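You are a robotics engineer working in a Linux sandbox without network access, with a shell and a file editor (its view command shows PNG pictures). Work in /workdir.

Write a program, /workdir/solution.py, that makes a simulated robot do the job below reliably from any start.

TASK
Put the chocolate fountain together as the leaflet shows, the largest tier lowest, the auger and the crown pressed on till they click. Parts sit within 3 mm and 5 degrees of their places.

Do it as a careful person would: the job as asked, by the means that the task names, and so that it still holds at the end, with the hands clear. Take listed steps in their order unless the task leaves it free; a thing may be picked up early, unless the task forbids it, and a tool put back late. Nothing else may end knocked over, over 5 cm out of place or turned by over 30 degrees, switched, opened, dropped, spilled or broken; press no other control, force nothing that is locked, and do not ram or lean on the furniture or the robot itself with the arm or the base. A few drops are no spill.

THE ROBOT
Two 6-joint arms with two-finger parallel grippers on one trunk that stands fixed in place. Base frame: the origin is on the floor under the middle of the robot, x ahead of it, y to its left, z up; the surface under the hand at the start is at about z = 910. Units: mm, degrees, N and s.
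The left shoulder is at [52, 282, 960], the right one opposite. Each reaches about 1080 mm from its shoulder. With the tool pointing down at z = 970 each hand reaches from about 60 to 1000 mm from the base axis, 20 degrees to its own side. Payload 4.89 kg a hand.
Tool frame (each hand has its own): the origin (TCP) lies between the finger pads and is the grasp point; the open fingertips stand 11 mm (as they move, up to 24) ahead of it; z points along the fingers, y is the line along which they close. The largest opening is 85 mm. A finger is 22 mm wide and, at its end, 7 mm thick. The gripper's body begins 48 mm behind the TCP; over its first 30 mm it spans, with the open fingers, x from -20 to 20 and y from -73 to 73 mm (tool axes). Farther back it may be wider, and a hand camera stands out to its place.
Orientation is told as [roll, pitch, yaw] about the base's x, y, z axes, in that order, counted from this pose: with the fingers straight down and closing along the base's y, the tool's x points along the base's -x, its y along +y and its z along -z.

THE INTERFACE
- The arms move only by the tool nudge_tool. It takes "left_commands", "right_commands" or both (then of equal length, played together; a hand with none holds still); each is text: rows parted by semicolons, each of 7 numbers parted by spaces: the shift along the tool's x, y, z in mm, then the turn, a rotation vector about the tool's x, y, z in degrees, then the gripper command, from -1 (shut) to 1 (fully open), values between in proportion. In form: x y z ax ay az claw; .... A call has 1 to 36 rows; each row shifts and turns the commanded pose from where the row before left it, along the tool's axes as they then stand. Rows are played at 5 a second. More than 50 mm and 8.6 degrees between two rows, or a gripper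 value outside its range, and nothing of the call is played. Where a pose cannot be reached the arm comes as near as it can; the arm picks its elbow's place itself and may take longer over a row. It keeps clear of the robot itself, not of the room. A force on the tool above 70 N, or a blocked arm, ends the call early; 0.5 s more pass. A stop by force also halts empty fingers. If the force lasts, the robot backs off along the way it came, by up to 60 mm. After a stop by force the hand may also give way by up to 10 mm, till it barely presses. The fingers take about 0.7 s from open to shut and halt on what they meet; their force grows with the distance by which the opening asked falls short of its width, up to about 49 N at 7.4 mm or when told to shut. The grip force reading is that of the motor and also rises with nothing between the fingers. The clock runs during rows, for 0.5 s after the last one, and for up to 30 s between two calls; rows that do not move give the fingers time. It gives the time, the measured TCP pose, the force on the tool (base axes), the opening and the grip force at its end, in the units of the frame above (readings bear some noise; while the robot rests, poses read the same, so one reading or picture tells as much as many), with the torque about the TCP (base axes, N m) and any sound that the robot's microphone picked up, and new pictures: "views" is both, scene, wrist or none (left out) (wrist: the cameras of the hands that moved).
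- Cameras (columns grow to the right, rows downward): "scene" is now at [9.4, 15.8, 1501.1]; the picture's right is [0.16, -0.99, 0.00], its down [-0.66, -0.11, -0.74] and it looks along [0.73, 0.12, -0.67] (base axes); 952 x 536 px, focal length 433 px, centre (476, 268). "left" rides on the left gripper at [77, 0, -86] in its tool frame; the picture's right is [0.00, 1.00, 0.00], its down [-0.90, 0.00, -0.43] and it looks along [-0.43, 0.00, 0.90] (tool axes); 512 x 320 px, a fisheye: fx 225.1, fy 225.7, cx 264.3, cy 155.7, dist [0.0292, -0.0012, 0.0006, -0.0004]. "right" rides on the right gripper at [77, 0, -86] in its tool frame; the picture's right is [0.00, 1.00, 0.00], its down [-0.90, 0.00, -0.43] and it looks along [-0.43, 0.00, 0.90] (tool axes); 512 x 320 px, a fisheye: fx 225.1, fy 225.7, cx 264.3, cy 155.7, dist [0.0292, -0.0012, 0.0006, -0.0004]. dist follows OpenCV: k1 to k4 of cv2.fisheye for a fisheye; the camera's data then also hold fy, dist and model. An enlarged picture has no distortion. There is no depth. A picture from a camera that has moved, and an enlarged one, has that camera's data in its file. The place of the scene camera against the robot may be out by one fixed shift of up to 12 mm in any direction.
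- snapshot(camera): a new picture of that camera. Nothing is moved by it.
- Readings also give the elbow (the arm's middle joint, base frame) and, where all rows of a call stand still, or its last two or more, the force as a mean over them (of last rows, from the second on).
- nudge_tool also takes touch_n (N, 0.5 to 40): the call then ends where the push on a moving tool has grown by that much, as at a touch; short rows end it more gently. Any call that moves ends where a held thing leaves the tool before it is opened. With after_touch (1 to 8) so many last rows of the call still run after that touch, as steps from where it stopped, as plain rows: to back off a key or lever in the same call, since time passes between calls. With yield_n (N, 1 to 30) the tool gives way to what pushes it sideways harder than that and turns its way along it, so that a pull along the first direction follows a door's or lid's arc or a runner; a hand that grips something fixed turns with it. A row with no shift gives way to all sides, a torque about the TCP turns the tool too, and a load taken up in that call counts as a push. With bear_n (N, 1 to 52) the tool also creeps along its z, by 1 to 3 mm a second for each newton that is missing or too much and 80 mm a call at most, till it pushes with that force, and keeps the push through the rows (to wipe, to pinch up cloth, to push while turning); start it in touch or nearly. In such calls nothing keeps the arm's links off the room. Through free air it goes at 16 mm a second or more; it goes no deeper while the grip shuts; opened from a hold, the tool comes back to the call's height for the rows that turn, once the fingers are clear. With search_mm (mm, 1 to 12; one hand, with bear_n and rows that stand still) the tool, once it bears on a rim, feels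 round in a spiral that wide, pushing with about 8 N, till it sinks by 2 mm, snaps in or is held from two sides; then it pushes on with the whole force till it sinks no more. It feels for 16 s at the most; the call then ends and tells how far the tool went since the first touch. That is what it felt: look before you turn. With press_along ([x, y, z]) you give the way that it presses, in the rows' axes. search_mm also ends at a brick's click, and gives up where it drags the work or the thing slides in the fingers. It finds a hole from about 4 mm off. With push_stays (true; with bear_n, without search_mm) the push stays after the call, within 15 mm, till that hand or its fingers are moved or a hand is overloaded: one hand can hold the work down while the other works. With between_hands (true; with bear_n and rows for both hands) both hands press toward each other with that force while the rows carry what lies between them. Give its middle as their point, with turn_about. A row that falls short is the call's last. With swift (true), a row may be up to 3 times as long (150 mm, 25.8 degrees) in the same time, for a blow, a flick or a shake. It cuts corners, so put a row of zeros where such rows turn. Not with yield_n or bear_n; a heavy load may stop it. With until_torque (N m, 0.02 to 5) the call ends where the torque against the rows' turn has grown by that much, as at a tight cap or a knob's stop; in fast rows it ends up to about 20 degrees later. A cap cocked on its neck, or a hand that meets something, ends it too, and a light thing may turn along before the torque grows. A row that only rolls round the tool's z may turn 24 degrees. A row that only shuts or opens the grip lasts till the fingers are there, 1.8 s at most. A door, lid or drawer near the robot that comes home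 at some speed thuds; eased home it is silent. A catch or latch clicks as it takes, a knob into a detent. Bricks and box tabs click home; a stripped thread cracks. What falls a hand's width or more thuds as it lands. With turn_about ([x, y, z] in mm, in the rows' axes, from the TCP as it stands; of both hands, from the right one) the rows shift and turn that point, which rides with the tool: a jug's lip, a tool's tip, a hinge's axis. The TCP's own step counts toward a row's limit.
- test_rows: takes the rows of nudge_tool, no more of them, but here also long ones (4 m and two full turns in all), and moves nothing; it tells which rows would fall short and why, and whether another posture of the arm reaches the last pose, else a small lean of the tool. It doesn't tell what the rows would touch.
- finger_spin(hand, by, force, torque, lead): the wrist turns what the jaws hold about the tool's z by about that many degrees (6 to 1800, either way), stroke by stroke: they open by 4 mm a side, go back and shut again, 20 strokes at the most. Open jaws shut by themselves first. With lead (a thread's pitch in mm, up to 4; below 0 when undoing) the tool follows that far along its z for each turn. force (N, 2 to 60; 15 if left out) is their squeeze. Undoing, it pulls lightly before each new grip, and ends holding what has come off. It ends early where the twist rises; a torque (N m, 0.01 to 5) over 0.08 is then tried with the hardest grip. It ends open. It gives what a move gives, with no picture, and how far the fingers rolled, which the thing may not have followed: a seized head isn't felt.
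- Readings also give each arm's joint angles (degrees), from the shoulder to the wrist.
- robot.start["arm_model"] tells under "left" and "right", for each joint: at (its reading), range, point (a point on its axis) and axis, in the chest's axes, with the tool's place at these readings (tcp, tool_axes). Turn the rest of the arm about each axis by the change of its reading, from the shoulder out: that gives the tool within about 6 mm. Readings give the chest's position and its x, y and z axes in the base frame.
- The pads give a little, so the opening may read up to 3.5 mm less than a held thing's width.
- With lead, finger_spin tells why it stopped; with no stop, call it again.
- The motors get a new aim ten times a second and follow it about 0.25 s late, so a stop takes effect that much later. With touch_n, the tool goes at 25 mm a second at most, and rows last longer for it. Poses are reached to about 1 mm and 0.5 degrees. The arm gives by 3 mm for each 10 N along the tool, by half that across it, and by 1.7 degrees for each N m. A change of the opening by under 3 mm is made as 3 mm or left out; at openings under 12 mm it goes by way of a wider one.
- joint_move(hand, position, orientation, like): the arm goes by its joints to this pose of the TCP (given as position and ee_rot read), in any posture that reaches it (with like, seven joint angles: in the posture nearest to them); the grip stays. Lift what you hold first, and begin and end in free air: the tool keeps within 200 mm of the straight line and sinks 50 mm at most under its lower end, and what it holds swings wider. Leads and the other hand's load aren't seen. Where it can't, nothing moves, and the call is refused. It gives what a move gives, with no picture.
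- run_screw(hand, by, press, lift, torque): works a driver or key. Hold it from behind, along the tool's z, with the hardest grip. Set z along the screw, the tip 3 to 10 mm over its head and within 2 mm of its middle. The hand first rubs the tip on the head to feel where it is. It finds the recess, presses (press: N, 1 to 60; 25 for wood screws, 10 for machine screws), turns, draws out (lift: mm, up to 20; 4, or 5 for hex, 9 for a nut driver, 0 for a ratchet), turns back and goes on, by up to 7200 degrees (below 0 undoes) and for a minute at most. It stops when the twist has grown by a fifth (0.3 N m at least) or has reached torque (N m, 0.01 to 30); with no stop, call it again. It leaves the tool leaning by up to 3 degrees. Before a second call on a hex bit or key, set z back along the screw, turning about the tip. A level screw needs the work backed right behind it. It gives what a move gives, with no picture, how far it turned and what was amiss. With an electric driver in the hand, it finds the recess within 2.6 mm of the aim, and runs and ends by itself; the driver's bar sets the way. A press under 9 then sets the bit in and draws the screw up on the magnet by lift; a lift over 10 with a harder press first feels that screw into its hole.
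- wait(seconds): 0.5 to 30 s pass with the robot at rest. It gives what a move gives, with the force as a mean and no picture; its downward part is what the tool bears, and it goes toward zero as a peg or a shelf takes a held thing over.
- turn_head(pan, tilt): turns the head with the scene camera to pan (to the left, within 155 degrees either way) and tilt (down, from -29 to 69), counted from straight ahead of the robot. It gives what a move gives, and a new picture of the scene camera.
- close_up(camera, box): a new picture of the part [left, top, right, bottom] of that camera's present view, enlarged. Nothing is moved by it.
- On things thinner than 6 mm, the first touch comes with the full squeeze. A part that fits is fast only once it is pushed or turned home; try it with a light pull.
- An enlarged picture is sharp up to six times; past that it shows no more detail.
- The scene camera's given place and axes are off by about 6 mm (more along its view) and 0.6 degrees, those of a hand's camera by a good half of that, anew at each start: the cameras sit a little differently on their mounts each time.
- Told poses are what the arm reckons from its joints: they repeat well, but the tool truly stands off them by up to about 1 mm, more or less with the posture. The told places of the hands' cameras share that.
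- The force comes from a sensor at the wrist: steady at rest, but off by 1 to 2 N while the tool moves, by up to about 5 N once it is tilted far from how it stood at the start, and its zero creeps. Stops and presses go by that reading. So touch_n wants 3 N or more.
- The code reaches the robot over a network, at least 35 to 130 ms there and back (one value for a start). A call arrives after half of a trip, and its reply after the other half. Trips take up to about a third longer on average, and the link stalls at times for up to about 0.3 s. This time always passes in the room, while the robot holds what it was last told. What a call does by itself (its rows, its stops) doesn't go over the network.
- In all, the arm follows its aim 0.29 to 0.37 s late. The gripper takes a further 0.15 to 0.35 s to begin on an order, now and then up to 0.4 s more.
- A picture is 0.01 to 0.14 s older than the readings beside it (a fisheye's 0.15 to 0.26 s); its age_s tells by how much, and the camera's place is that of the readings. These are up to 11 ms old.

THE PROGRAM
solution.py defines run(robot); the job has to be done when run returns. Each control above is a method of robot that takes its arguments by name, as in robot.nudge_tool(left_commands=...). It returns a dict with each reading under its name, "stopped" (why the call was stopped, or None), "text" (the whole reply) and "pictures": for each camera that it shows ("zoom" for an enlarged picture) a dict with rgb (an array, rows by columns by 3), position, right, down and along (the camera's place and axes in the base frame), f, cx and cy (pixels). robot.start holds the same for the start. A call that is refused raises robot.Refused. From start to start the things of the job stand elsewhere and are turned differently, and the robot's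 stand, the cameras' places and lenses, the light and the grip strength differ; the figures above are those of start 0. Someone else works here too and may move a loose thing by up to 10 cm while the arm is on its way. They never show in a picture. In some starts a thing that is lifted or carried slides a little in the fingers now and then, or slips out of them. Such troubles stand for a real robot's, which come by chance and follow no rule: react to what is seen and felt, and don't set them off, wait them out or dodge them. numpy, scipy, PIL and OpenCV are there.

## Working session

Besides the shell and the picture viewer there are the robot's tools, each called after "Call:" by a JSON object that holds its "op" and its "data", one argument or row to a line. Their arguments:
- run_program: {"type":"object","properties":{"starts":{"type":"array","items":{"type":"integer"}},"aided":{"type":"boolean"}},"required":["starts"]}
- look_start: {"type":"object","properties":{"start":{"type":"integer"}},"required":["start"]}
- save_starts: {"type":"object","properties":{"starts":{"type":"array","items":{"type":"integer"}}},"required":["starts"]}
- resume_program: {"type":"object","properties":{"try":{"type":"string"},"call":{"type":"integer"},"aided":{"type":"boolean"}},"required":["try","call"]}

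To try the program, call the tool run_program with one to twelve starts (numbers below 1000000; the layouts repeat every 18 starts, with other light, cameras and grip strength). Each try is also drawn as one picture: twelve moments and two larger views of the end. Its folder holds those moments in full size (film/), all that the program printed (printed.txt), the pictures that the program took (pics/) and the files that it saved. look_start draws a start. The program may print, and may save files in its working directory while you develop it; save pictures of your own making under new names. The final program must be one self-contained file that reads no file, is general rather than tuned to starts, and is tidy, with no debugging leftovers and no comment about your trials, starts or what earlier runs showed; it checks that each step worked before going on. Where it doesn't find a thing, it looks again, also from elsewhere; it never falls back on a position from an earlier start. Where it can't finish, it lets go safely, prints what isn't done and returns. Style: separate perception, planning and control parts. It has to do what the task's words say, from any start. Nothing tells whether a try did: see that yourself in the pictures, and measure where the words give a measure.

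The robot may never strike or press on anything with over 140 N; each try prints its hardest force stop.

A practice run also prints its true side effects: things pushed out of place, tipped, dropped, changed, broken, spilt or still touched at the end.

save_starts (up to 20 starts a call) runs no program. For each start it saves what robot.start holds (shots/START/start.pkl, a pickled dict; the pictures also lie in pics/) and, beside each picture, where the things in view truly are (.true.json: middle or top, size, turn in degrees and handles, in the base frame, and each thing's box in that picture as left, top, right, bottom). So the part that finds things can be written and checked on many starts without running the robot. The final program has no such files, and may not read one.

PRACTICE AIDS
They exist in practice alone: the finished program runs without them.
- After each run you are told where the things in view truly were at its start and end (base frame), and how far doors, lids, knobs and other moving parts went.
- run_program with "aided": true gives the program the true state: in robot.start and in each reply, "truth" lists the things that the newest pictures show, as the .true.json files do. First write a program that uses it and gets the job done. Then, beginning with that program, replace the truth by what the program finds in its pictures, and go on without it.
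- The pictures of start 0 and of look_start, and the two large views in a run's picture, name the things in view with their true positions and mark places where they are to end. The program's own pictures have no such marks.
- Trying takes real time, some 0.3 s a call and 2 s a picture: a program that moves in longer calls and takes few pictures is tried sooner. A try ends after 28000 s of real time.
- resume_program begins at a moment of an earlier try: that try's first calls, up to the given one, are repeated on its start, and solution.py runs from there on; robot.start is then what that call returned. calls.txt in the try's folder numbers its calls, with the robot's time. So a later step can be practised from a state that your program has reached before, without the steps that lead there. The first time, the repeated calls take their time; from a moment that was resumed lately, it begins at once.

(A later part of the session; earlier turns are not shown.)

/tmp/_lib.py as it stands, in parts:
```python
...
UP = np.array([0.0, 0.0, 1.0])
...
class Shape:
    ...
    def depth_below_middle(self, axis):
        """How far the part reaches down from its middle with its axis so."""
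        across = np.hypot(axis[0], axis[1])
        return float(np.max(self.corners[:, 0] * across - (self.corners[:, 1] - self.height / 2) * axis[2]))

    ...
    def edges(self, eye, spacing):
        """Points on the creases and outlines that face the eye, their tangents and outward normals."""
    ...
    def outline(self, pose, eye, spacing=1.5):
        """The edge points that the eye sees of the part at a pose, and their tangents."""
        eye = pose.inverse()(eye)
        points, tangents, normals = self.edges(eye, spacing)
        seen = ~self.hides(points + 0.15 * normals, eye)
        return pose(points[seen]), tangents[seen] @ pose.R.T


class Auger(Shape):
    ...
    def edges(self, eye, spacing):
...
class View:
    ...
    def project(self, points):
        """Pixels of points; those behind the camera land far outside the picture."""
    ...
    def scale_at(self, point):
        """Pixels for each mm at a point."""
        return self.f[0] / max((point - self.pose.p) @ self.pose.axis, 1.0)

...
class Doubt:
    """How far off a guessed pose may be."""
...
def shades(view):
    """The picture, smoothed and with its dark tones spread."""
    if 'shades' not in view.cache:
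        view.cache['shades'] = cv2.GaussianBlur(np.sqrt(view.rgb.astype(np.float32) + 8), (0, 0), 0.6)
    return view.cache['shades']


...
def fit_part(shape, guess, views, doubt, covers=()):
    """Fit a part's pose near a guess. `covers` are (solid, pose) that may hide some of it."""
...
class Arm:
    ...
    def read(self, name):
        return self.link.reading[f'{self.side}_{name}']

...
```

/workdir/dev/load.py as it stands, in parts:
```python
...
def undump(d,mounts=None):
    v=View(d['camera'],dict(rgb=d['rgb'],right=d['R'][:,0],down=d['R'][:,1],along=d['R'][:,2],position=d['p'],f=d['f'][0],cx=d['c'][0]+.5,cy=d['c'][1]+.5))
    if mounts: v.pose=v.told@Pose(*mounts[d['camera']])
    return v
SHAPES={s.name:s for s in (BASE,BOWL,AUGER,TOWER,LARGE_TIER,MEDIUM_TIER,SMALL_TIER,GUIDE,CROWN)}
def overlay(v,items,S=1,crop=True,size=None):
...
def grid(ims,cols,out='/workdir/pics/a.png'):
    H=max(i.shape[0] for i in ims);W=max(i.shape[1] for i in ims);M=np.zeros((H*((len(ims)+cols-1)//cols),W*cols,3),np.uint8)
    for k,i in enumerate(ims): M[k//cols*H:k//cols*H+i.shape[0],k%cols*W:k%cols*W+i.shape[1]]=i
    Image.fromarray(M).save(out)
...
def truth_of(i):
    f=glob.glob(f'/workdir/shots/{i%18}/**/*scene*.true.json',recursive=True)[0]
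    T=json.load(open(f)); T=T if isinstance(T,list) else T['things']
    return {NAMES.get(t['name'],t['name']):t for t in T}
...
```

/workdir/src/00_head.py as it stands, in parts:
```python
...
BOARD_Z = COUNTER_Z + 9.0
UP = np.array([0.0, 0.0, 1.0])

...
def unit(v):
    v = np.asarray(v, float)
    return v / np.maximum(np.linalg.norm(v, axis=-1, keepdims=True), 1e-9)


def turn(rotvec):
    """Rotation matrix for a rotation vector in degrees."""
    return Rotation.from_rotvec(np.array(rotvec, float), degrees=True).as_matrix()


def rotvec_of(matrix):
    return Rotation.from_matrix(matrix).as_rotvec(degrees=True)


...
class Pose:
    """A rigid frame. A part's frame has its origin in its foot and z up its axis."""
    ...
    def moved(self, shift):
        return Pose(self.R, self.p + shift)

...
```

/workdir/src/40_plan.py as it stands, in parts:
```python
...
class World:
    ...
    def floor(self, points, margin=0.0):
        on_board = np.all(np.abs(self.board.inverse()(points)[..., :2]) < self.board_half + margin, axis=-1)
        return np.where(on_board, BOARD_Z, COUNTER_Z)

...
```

```bash
cd /workdir; cat > src/35_find.py <<'E'


# =============================================================================
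# Perception: searching a picture for a part
# =============================================================================

class EdgeMap:
    """How much more than its surroundings each place of a view looks like an edge, by direction."""

    directions = 12

    def __init__(self, view, middle):
        self.view = view
        self.shrink = min(1.0, 1.15 / view.scale_at(middle))
        picture = cv2.resize(shades(view), None, fx=self.shrink, fy=self.shrink, interpolation=cv2.INTER_AREA)
        x, y = np.meshgrid(np.arange(-6.0, 7), np.arange(-6.0, 7))
        layers = []
        for angle in np.arange(self.directions) * np.pi / self.directions:
            along, across = x * np.cos(angle) + y * np.sin(angle), y * np.cos(angle) - x * np.sin(angle)
            kernel = across * np.exp(-0.5 * (across / 0.8) ** 2 - 0.5 * (along / 2.2) ** 2)
            slope = np.linalg.norm(cv2.filter2D(picture, -1, kernel / np.abs(kernel).sum()), axis=-1)
            clear = np.clip((slope / (cv2.GaussianBlur(slope, (0, 0), 4.0) + 0.06) - 1.1) / 1.4, 0, 1)
            clear = cv2.GaussianBlur(cv2.dilate(clear, np.ones((3, 3))), (0, 0), 1.0)
            layers.append(cv2.copyMakeBorder(clear - cv2.GaussianBlur(clear, (0, 0), 14.0), *[1] * 4, cv2.BORDER_CONSTANT))
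        self.rows = len(layers[0])
        self.stack = np.vstack(layers)

    def score(self, points, tangents, shifts):
        """The mean evidence along an outline, for each shift of it."""
        view = self.view
        ahead = view.project(points + 0.05 * tangents) - view.project(points)
        layer = np.round(np.arctan2(ahead[:, 1], ahead[:, 0]) / np.pi * self.directions) % self.directions
        local = [((points - view.pose.p) @ axis).astype(np.float32) + (shifts @ axis).astype(np.float32)[:, None]
                 for axis in view.pose.R.T]
        gain = float(view.f[0] * self.shrink) / np.maximum(local[2], 1.0)
        u, v = (local[k] * gain + float((view.centre[k] + 0.5) * self.shrink + 0.5) for k in (0, 1))
        v = np.clip(v, 0, self.rows - 1) + (layer * self.rows).astype(np.float32)
        return cv2.remap(self.stack, u, v, cv2.INTER_NEAREST).mean(1)


def shifts_within(reach, pitch):
    steps = [np.arange(-r, r + 0.1, pitch) for r in np.broadcast_to(reach, 2)]
    return np.array([[x, y, 0.0] for x in steps[0] for y in steps[1]])


def find_board(edges):
    """The pose of the middle of the board's top, from its four sides."""
    corners = np.array([[1, 1, 0], [-1, 1, 0], [-1, -1, 0], [1, -1, 0]]) * [*BOARD_HALF, 0]
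    sides = np.roll(corners, -1, 0) - corners
    points = np.vstack([corners + sides * share for share in np.linspace(0.02, 0.98, 30)])
    tangents = np.tile(unit(sides), (30, 1))
    best = []
    for yaw, x in itertools.product(np.arange(-8, 8.1, 0.5), (480, 680)):
        pose, shifts = Pose(turn([0, 0, yaw]), np.array([x, 60.0, BOARD_Z])), shifts_within((100, 240), 3.0)
        scores = edges.score(pose(points), tangents @ pose.R.T, shifts)
        best.append((scores.max(), pose.moved(shifts[scores.argmax()])))
    return max(best, key=lambda pair: pair[0])[1]


def attitudes(shape, tilts):
    """Rotations that tip the part by these tilts toward all sides, closely enough for a search."""
    result = []
    for tilt in tilts:
        count = int(np.ceil(2 * np.pi * np.sin(np.radians(tilt)) * shape.bulk_radius / 7.0 + 1e-6))
        spins = range(0, 360, 90) if shape.spins else [0]
        result += [turn([0, 0, 360 * k / count]) @ turn([0, tilt, 0]) @ turn([0, 0, spin])
                   for k in range(count) for spin in spins]
    return result


def likely_poses(shape, edges, region, tilts, support):
    """(score, pose) of the part resting on a support within a region (low and high xy), best first."""
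    low, high = np.asarray(region, float)
    counts = np.ceil((high - low) / 150).astype(int)
    reach = (high - low) / counts / 2
    shifts = shifts_within(reach, 2.5)
    found = []
    for rotation, tile in itertools.product(attitudes(shape, tilts), np.ndindex(*counts)):
        axis = rotation[:, 2]
        middle = np.array([*(low + (2 * np.array(tile) + 1) * reach), support + shape.depth_below_middle(axis)])
        pose = Pose(rotation, middle - axis * shape.height / 2)
        points, tangents = shape.outline(pose, edges.view.pose.p, max(2.5, shape.bulk_radius / 11))
        scores = edges.score(points, tangents, shifts)
        for _ in range(2):
            found.append((float(scores.max()), pose.moved(shifts[scores.argmax()])))
            scores[np.abs(shifts - shifts[scores.argmax()]).max(1) < 15] = -1
    return sorted(found, key=lambda pair: -pair[0])
E
sed -i 's/^UP = np.array(\[0.0, 0.0, 1.0\])/BOARD_HALF = np.array([105.0, 290.0])\nUP = np.array([0.0, 0.0, 1.0])/' src/00_head.py
sed -i '/board_half = np.array/d; s/self.board_half/BOARD_HALF/g' src/40_plan.py
cat >> dev/load.py <<'E'
def survey(s):
    D=pickle.load(open(f'/workdir/runs/010_start{s}/data.pkl','rb'))
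    return D['truth'],[undump(v,D['mounts']) for v in D['cal']]
SURVEYS=(18,19,20,21,23,24,25,26,29,31,33,35)
E
cat > dev/t10.py <<'E'
exec(open('/workdir/dev/load.py').read())
for s in map(int,sys.argv[1:]):
    T,V=survey(s);pano=V[-1];t0=time.time()
    E=EdgeMap(pano,np.array([600,0,920.]));t1=time.time();b=find_board(E)
    tb=truth_of(s)['fountain parts board']
    print(s,'board',b.p[:2]-tb['centre'][:2],rotvec_of(b.R)[2]-tb['yaw']-90,f'{t1-t0:.1f} {time.time()-t1:.1f}s')
    for n,sh in SHAPES.items():
        t0=time.time()
        c=likely_poses(sh,E,((330,-520),(900,560)),[0],915)
        err=[np.linalg.norm((sh.middle(p)-T[n]['centre'])[:2]) for _,p in c]
        k=next((i for i,e in enumerate(err) if e<14),None);j=next(i for i,e in enumerate(err) if e>=14)
        print(f"   {n:12s} tilt {T[n]['tilt']:2d} rank {k} true {c[k][0] if k is not None else 0:.2f} false {c[j][0]:.2f} {time.time()-t0:.1f}s")
E
python3 dev/t10.py 18 25 35
```

```text
18 board [2. 1.] 0.0 1.9 0.8s
   base         tilt  0 rank 0 true 0.37 false 0.19 0.2s
   bowl         tilt  0 rank 0 true 0.41 false 0.14 0.2s
   auger        tilt  0 rank 0 true 0.32 false 0.32 0.5s
   tower        tilt  0 rank 0 true 0.45 false 0.25 0.1s
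   large tier   tilt  0 rank 0 true 0.39 false 0.17 0.1s
   medium tier  tilt  0 rank 0 true 0.36 false 0.28 0.1s
   small tier   tilt 11 rank 2 true 0.23 false 0.28 0.1s
   guide        tilt 26 rank 4 true 0.26 false 0.32 0.1s
   crown        tilt  0 rank 0 true 0.40 false 0.21 0.2s
25 board [ -1. 105.] 0.5 2.0 0.9s
   base         tilt  0 rank 0 true 0.36 false 0.18 0.1s
   bowl         tilt  0 rank 0 true 0.47 false 0.14 0.1s
   auger        tilt  0 rank 0 true 0.33 false 0.24 0.5s
   tower        tilt 90 rank None true 0.00 false 0.17 0.1s
   large tier   tilt  0 rank 0 true 0.42 false 0.15 0.1s
   medium tier  tilt  0 rank 0 true 0.35 false 0.24 0.1s
   small tier   tilt 13 rank 1 true 0.19 false 0.26 0.1s
   guide        tilt  0 rank 0 true 0.49 false 0.33 0.1s
   crown        tilt  0 rank 0 true 0.38 false 0.17 0.2s
35 board [0. 1.] 0.0 1.9 0.9s
   base         tilt  0 rank 0 true 0.37 false 0.17 0.2s
   bowl         tilt  0 rank 0 true 0.43 false 0.16 0.1s
   auger        tilt  0 rank 0 true 0.27 false 0.21 0.6s
   tower        tilt  0 rank 0 true 0.50 false 0.28 0.1s
   large tier   tilt  0 rank 0 true 0.47 false 0.22 0.1s
   medium tier  tilt  0 rank 0 true 0.42 false 0.31 0.1s
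   small tier   tilt  0 rank 0 true 0.48 false 0.29 0.2s
   guide        tilt  0 rank 0 true 0.58 false 0.30 0.1s
   crown        tilt 20 rank 33 true 0.12 false 0.20 0.2s
```

```bash
cd /workdir; cat > src/35_find.py <<'E'


# =============================================================================
# Perception: searching a picture for a part
# =============================================================================

class EdgeMap:
    """How much more than its surroundings each place of a view looks like an edge, by direction,
    and in a last layer how speckled it is."""

    directions = 12

    def __init__(self, view, middle):
        self.view = view
        self.shrink = min(1.0, 1.15 / view.scale_at(middle))
        picture = cv2.resize(shades(view), None, fx=self.shrink, fy=self.shrink, interpolation=cv2.INTER_AREA)
        x, y = np.meshgrid(np.arange(-6.0, 7), np.arange(-6.0, 7))
        layers, slopes = [], []
        for angle in np.arange(self.directions) * np.pi / self.directions:
            along, across = x * np.cos(angle) + y * np.sin(angle), y * np.cos(angle) - x * np.sin(angle)
            kernel = across * np.exp(-0.5 * (across / 0.8) ** 2 - 0.5 * (along / 2.2) ** 2)
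            slope = np.sqrt(cv2.filter2D(picture, -1, kernel / np.abs(kernel).sum()) ** 2 @ np.ones(3, np.float32))
            slopes.append(cv2.GaussianBlur(slope, (0, 0), 4.0))
            clear = np.clip((slope / (slopes[-1] + 0.06) - 1.1) / 1.4, 0, 1)
            clear = cv2.GaussianBlur(cv2.dilate(clear, np.ones((3, 3))), (0, 0), 1.0)
            layers.append(clear - cv2.blur(clear, (45, 45)))
        speckle = np.min(slopes, axis=0)
        layers.append(np.minimum(speckle / np.percentile(speckle, 80), 1))
        self.rows = len(picture) + 2
        self.stack = np.vstack([np.pad(layer, 1) for layer in layers]).astype(np.float32)

    def mean_at(self, points, layers, shifts):
        view = self.view
        local = [((points - view.pose.p) @ axis).astype(np.float32) + (shifts @ axis).astype(np.float32)[:, None]
                 for axis in view.pose.R.T]
        gain = float(view.f[0] * self.shrink) / np.maximum(local[2], 1.0)
        u, v = (local[k] * gain + float((view.centre[k] + 0.5) * self.shrink + 0.5) for k in (0, 1))
        v = np.clip(v, 0, self.rows - 1) + np.float32(layers * self.rows)
        return cv2.remap(self.stack, u, v, cv2.INTER_NEAREST).mean(1)

    def score(self, points, tangents, shifts):
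        """The mean evidence along an outline, for each shift of it."""
        ahead = self.view.project(points + 0.05 * tangents) - self.view.project(points)
        layers = np.round(np.arctan2(ahead[:, 1], ahead[:, 0]) / np.pi * self.directions) % self.directions
        return self.mean_at(points, layers, shifts)

    def speckle(self, points, shifts):
        return self.mean_at(points, self.directions, shifts)


def shifts_within(reach, pitch):
    steps = [np.arange(-r, r + 0.1, pitch) for r in np.broadcast_to(reach, 2)]
    return np.array([[x, y, 0.0] for x in steps[0] for y in steps[1]])


def find_board(edges):
    """The pose of the middle of the board's top: four edges, plain inside and speckled outside."""
    corners = np.array([[1, 1, 0], [-1, 1, 0], [-1, -1, 0], [1, -1, 0]]) * [*BOARD_HALF, 0]
    sides = np.roll(corners, -1, 0) - corners
    points = np.vstack([corners + sides * share for share in np.linspace(0.04, 0.96, 24)])
    tangents = np.tile(unit(sides), (24, 1))
    outward = 14 * np.cross(tangents, UP)
    shifts, found = shifts_within((100, 240), 3.0), []
    for yaw, x in itertools.product(np.arange(-8, 8.1, 0.5), (480, 680)):
        pose = Pose(turn([0, 0, yaw]), np.array([x, 60.0, BOARD_Z]))
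        scores = edges.score(pose(points), tangents @ pose.R.T, shifts)
        scores += edges.speckle(pose(points + outward), shifts) - edges.speckle(pose(points - outward), shifts)
        found.append((scores.max(), pose.moved(shifts[scores.argmax()])))
    return max(found, key=lambda pair: pair[0])[1]


def attitudes(shape, tilts):
    """Rotations that tip the part by these tilts toward all sides, closely enough for a search."""
    result = []
    for tilt in tilts:
        count = int(np.ceil(2 * np.pi * np.sin(np.radians(tilt)) * shape.bulk_radius / 7.0 + 1e-6))
        spins = range(0, 360, 90) if shape.spins else [0]
        result += [turn([0, 0, 360 * k / count]) @ turn([0, tilt, 0]) @ turn([0, 0, spin])
                   for k in range(count) for spin in spins]
    return result


def resting(shape, rotation, place, support):
    """The pose of the part with its middle over a place and its lowest point on a support."""
    axis = rotation[:, 2]
    return Pose(rotation, np.array([*place[:2], support + shape.depth_below_middle(axis)]) - axis * shape.height / 2)


def likely_poses(shape, edges, region, tilts, support):
    """(score, pose) of the part resting on a support within a region (low and high xy), best first."""
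    low, high = np.asarray(region, float)
    counts = np.ceil((high - low) / 150).astype(int)
    reach = (high - low) / counts / 2
    shifts = shifts_within(reach, 2.5)
    found = []
    for rotation, tile in itertools.product(attitudes(shape, tilts), np.ndindex(*counts)):
        pose = resting(shape, rotation, low + (2 * np.array(tile) + 1) * reach, support)
        points, tangents = shape.outline(pose, edges.view.pose.p, max(2.5, shape.bulk_radius / 11))
        scores = edges.score(points, tangents, shifts)
        for _ in range(2):
            found.append((float(scores.max()), pose.moved(shifts[scores.argmax()])))
            scores[np.abs(shifts - shifts[scores.argmax()]).max(1) < 15] = -1
    return sorted(found, key=lambda pair: -pair[0])
E
cat > dev/t10.py <<'E'
exec(open('/workdir/dev/load.py').read())
TILTS={'tower':[90],'small tier':[10],'guide':[28,58,90],'crown':[18,77]}
for s in map(int,sys.argv[1:]):
    T,V=survey(s);pano=V[-1];t0=time.time()
    E=EdgeMap(pano,np.array([600,0,920.]));t1=time.time();b=find_board(E)
    tb=truth_of(s)['fountain parts board']
    print(s,'board',b.p[:2]-tb['centre'][:2],rotvec_of(b.R)[2]-tb['yaw']-90,f'{t1-t0:.1f} {time.time()-t1:.1f}s')
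    for n,sh in SHAPES.items():
        t0=time.time()
        c=likely_poses(sh,E,((330,-520),(900,560)),TILTS[n] if T[n]['tilt'] else [0],915)
        err=[np.linalg.norm((sh.middle(p)-T[n]['centre'])[:2]) for _,p in c]
        k=next((i for i,e in enumerate(err) if e<24),None);js=[i for i,e in enumerate(err) if e>=24][:3]
        t1=time.time()
        def ver(p):
            best=None
            for sup in (910,919,928):
                m=sh.middle(p);d=m-pano.pose.p;q=p.moved(d*(sup-915)/d[2])
                f=fit_part(sh,q,V,Doubt(2.5,1.5,4 if p.tilt>1 else 1))
                if best is None or f.match>best.match: best=f
            return best
        f=ver(c[k][1]);fs=[ver(c[j][1]) for j in js]
        print(f"   {n:12s} tilt {T[n]['tilt']:2d} rank {k} true {c[k][0]:.2f} false {c[js[0]][0]:.2f} | fit {f.match:.2f} pano {f.by_view[-1]:.2f} tilt {f.pose.tilt:.1f} err {sh.middle(f.pose)-T[n]['centre']} false {max(x.match for x in fs):.2f} pano {max(x.by_view[-1] for x in fs if x.by_view):.2f} {t1-t0:.1f}s {(time.time()-t1)/12:.2f}s")
E
(python3 dev/t10.py 18 25 35 > /tmp/o1 & python3 dev/t10.py 19 29 33 > /tmp/o2; wait; cat /tmp/o1 /tmp/o2)
```

```text
18 board [-1.  1.] 0.0 1.7 1.4s
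   base         tilt  0 rank 0 true 0.38 false 0.16 | fit 0.59 pano 0.55 tilt 0.1 err [ 3.35 -1.28  1.69] false 0.13 pano 0.17 0.2s 0.29s
   bowl         tilt  0 rank 0 true 0.42 false 0.15 | fit 0.50 pano 0.58 tilt 0.2 err [-0.11  0.01  1.17] false 0.12 pano 0.13 0.2s 0.27s
   auger        tilt  0 rank 0 true 0.32 false 0.22 | fit 0.43 pano 0.58 tilt 0.2 err [0.3  0.92 1.15] false 0.16 pano 0.39 0.6s 0.23s
   tower        tilt  0 rank 0 true 0.46 false 0.27 | fit 0.40 pano 0.42 tilt 0.0 err [0.13 0.7  1.36] false 0.12 pano 0.24 0.2s 0.24s
   large tier   tilt  0 rank 0 true 0.40 false 0.18 | fit 0.31 pano 0.46 tilt 0.3 err [0.2  0.82 0.94] false 0.12 pano 0.25 0.1s 0.28s
   medium tier  tilt  0 rank 0 true 0.36 false 0.29 | fit 0.32 pano 0.38 tilt 1.2 err [0.25 1.45 0.74] false 0.21 pano 0.23 0.2s 0.30s
   small tier   tilt 11 rank 0 true 0.36 false 0.29 | fit 0.47 pano 0.48 tilt 10.6 err [0.92 3.01 0.45] false 0.22 pano 0.25 1.2s 0.29s
   guide        tilt 26 rank 7 true 0.37 false 0.40 | fit 0.27 pano 0.42 tilt 61.5 err [-1.19  0.44  2.25] false 0.37 pano 0.37 5.8s 0.16s
   crown        tilt  0 rank 0 true 0.41 false 0.21 | fit 0.44 pano 0.49 tilt 0.2 err [0.66 1.24 1.33] false 0.25 pano 0.24 0.2s 0.36s
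25 board [-1.  0.] 0.0 1.9 1.8s
   base         tilt  0 rank 0 true 0.37 false 0.17 | fit 0.52 pano 0.52 tilt 0.2 err [5.36 2.32 0.12] false 0.14 pano 0.19 0.2s 0.31s
   bowl         tilt  0 rank 0 true 0.48 false 0.14 | fit 0.45 pano 0.50 tilt 0.3 err [1.39 1.25 0.47] false 0.12 pano 0.17 0.2s 0.27s
   auger        tilt  0 rank 0 true 0.34 false 0.17 | fit 0.46 pano 0.53 tilt 0.1 err [ 0.09  0.04 -0.6 ] false 0.17 pano 0.42 0.6s 0.16s
   tower        tilt 90 rank 5 true 0.26 false 0.33 | fit 0.41 pano 0.48 tilt 90.1 err [ 0.12 -0.23 -0.04] false 0.18 pano 0.25 14.9s 0.35s
   large tier   tilt  0 rank 0 true 0.43 false 0.15 | fit 0.38 pano 0.50 tilt 0.7 err [0.73 0.46 0.71] false 0.13 pano 0.20 0.2s 0.20s
   medium tier  tilt  0 rank 0 true 0.36 false 0.25 | fit 0.28 pano 0.33 tilt 0.5 err [ 1.28  0.23 -0.25] false 0.20 pano 0.23 0.2s 0.23s
   small tier   tilt 13 rank 0 true 0.31 false 0.28 | fit 0.41 pano 0.38 tilt 14.6 err [ 1.01 -0.54 -0.1 ] false 0.21 pano 0.27 1.8s 0.31s
   guide        tilt  0 rank 0 true 0.50 false 0.34 | fit 0.65 pano 0.64 tilt 0.5 err [ 0.15 -0.03  0.4 ] false 0.23 pano 0.23 0.1s 0.17s
   crown        tilt  0 rank 0 true 0.39 false 0.17 | fit 0.46 pano 0.47 tilt 0.8 err [ 0.73 -0.43 -0.17] false 0.19 pano 0.20 0.2s 0.32s
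35 board [0. 1.] 0.0 1.6 1.8s
   base         tilt  0 rank 0 true 0.39 false 0.16 | fit 0.56 pano 0.65 tilt 0.1 err [4.49 0.19 0.28] false 0.16 pano 0.15 0.2s 0.35s
   bowl         tilt  0 rank 0 true 0.44 false 0.16 | fit 0.48 pano 0.66 tilt 0.1 err [0.72 0.21 0.13] false 0.15 pano 0.15 0.2s 0.27s
   auger        tilt  0 rank 0 true 0.27 false 0.21 | fit 0.46 pano 0.54 tilt 0.2 err [-0.38  1.11  0.09] false 0.34 pano 0.34 0.7s 0.17s
   tower        tilt  0 rank 0 true 0.52 false 0.29 | fit 0.42 pano 0.51 tilt 0.2 err [-0.82  1.06  1.07] false 0.18 pano 0.28 0.2s 0.27s
   large tier   tilt  0 rank 0 true 0.48 false 0.22 | fit 0.37 pano 0.57 tilt 0.2 err [0.   0.17 0.11] false 0.16 pano 0.24 0.1s 0.21s
   medium tier  tilt  0 rank 0 true 0.43 false 0.32 | fit 0.37 pano 0.52 tilt 0.4 err [-0.22  0.4   0.08] false 0.22 pano 0.22 0.2s 0.32s
   small tier   tilt  0 rank 0 true 0.49 false 0.30 | fit 0.37 pano 0.65 tilt 0.5 err [-0.51  0.77  0.11] false 0.22 pano 0.19 0.2s 0.34s
   guide        tilt  0 rank 0 true 0.59 false 0.31 | fit 0.71 pano 0.72 tilt 0.2 err [-0.84  1.07  0.14] false 0.29 pano 0.23 0.2s 0.19s
   crown        tilt 20 rank 2 true 0.31 false 0.49 | fit 0.55 pano 0.64 tilt 20.1 err [-0.74  1.72  0.37] false 0.61 pano 0.69 7.3s 0.13s
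19 board [ 0. -1.] 0.0 1.7 1.4s
   base         tilt  0 rank 0 true 0.30 false 0.16 | fit 0.58 pano 0.54 tilt 0.2 err [6.22 0.16 0.08] false 0.13 pano 0.21 0.2s 0.30s
   bowl         tilt  0 rank 0 true 0.44 false 0.16 | fit 0.43 pano 0.57 tilt 0.3 err [ 2.14 -0.04  0.07] false 0.13 pano 0.12 0.2s 0.31s
   auger        tilt  0 rank 0 true 0.23 false 0.17 | fit 0.44 pano 0.36 tilt 0.2 err [ -0.2   -0.62 -10.41] false 0.14 pano 0.20 0.6s 0.19s
   tower        tilt 90 rank 0 true 0.31 false 0.25 | fit 0.34 pano 0.35 tilt 90.3 err [0.53 0.61 0.01] false 0.18 pano 0.25 12.7s 0.24s
   large tier   tilt  0 rank 0 true 0.42 false 0.16 | fit 0.52 pano 0.56 tilt 0.4 err [ 0.75 -0.24  0.33] false 0.18 pano 0.18 0.2s 0.18s
   medium tier  tilt  0 rank 0 true 0.43 false 0.26 | fit 0.44 pano 0.48 tilt 0.2 err [ 0.34 -0.39  0.18] false 0.25 pano 0.26 0.2s 0.19s
   small tier   tilt  0 rank 0 true 0.43 false 0.27 | fit 0.41 pano 0.48 tilt 0.6 err [-0.44 -0.72  0.3 ] false 0.23 pano 0.28 0.2s 0.27s
   guide        tilt  0 rank 0 true 0.59 false 0.36 | fit 0.75 pano 0.74 tilt 0.8 err [-0.15 -0.7   0.24] false 0.22 pano 0.30 0.1s 0.19s
   crown        tilt  0 rank 0 true 0.36 false 0.18 | fit 0.55 pano 0.47 tilt 0.5 err [ 0.   -0.59  0.31] false 0.21 pano 0.21 0.3s 0.31s
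29 board [-1.  1.] 0.0 1.6 1.4s
   base         tilt  0 rank 0 true 0.37 false 0.15 | fit 0.57 pano 0.58 tilt 0.2 err [ 5.54 -0.43  0.42] false 0.13 pano 0.19 0.2s 0.26s
   bowl         tilt  0 rank 0 true 0.43 false 0.15 | fit 0.45 pano 0.61 tilt 0.1 err [ 0.68 -0.24  0.32] false 0.08 pano 0.12 0.2s 0.26s
   auger        tilt  0 rank 0 true 0.29 false 0.20 | fit 0.38 pano 0.48 tilt 0.2 err [-0.1   0.13 -0.37] false 0.19 pano 0.20 0.6s 0.19s
   tower        tilt  0 rank 0 true 0.63 false 0.35 | fit 0.45 pano 0.62 tilt 0.1 err [ 0.28 -0.04  0.47] false 0.15 pano 0.30 0.2s 0.22s
   large tier   tilt  0 rank 0 true 0.42 false 0.25 | fit 0.35 pano 0.56 tilt 0.3 err [ 0.57 -0.23 -0.08] false 0.11 pano 0.24 0.1s 0.25s
   medium tier  tilt  0 rank 0 true 0.36 false 0.27 | fit 0.25 pano 0.41 tilt 0.4 err [ 0.22  0.05 -0.29] false 0.21 pano 0.28 0.1s 0.20s
   small tier   tilt  9 rank 0 true 0.35 false 0.33 | fit 0.38 pano 0.47 tilt 10.1 err [-0.52  0.01 -0.22] false 0.19 pano 0.23 1.3s 0.31s
   guide        tilt 58 rank 1 true 0.40 false 0.49 | fit 0.47 pano 0.50 tilt 57.9 err [ 0.24 -0.19  0.96] false 0.49 pano 0.49 6.8s 0.17s
   crown        tilt  0 rank 0 true 0.40 false 0.20 | fit 0.40 pano 0.55 tilt 0.2 err [-0.8   0.03  0.51] false 0.18 pano 0.18 0.3s 0.35s
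33 board [-1.  1.] -0.5 2.3 1.5s
   base         tilt  0 rank 0 true 0.41 false 0.14 | fit 0.62 pano 0.55 tilt 0.1 err [-1.74  3.58  1.33] false 0.12 pano 0.17 0.2s 0.30s
   bowl         tilt  0 rank 0 true 0.46 false 0.14 | fit 0.55 pano 0.59 tilt 0.2 err [-0.46 -0.15  1.02] false 0.12 pano 0.11 0.2s 0.23s
   auger        tilt  0 rank 0 true 0.40 false 0.19 | fit 0.47 pano 0.53 tilt 0.1 err [0.31 0.48 0.58] false 0.14 pano 0.32 0.6s 0.21s
   tower        tilt  0 rank 0 true 0.49 false 0.20 | fit 0.35 pano 0.42 tilt 0.1 err [-0.44 -0.03  1.47] false 0.18 pano 0.23 0.2s 0.18s
   large tier   tilt  0 rank 0 true 0.37 false 0.22 | fit 0.40 pano 0.48 tilt 0.1 err [-0.08  1.04  0.72] false 0.17 pano 0.22 0.2s 0.23s
   medium tier  tilt  0 rank 0 true 0.36 false 0.31 | fit 0.39 pano 0.42 tilt 0.2 err [0.36 1.52 0.76] false 0.17 pano 0.25 0.2s 0.22s
   small tier   tilt  0 rank 0 true 0.36 false 0.30 | fit 0.42 pano 0.51 tilt 0.2 err [0.9  2.32 0.74] false 0.19 pano 0.25 0.2s 0.32s
   guide        tilt 90 rank 3 true 0.37 false 0.45 | fit 0.60 pano 0.51 tilt 89.2 err [0.79 0.92 0.94] false 0.14 pano 0.25 5.5s 0.23s
   crown        tilt  0 rank 0 true 0.39 false 0.21 | fit 0.53 pano 0.51 tilt 0.3 err [1.49 1.43 0.88] false 0.13 pano 0.17 0.3s 0.39s
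```

```bash
cd /workdir; cat > dev/t11.py <<'E'
exec(open('/workdir/dev/load.py').read())
ims=[]
for s,n,tl in ((18,'guide',[0,28,58,90,180]),(29,'guide',[0,28,58,90,180]),(35,'crown',[0,18,77,180]),(25,'tower',[90])):
    T,V=survey(s);pano=V[-1];sh=SHAPES[n]
    E=EdgeMap(pano,np.array([600,0,920.]))
    c=likely_poses(sh,E,((330,-520),(900,560)),tl,915)
    seen=[]
    for sc,p in c:
        m=sh.middle(p)
        if any(np.linalg.norm(m-q)<15 for q in seen): continue
        seen.append(m)
        im=overlay(pano,[(sh,p)],S=1,size=150);cv2.putText(im,f'{sc:.2f} {p.tilt:.0f}',(2,12),0,.45,(255,255,0),1);ims.append(im)
        if len(seen)==8: break
grid(ims,8)
E
python3 dev/t11.py
```

```text
(no output)
```

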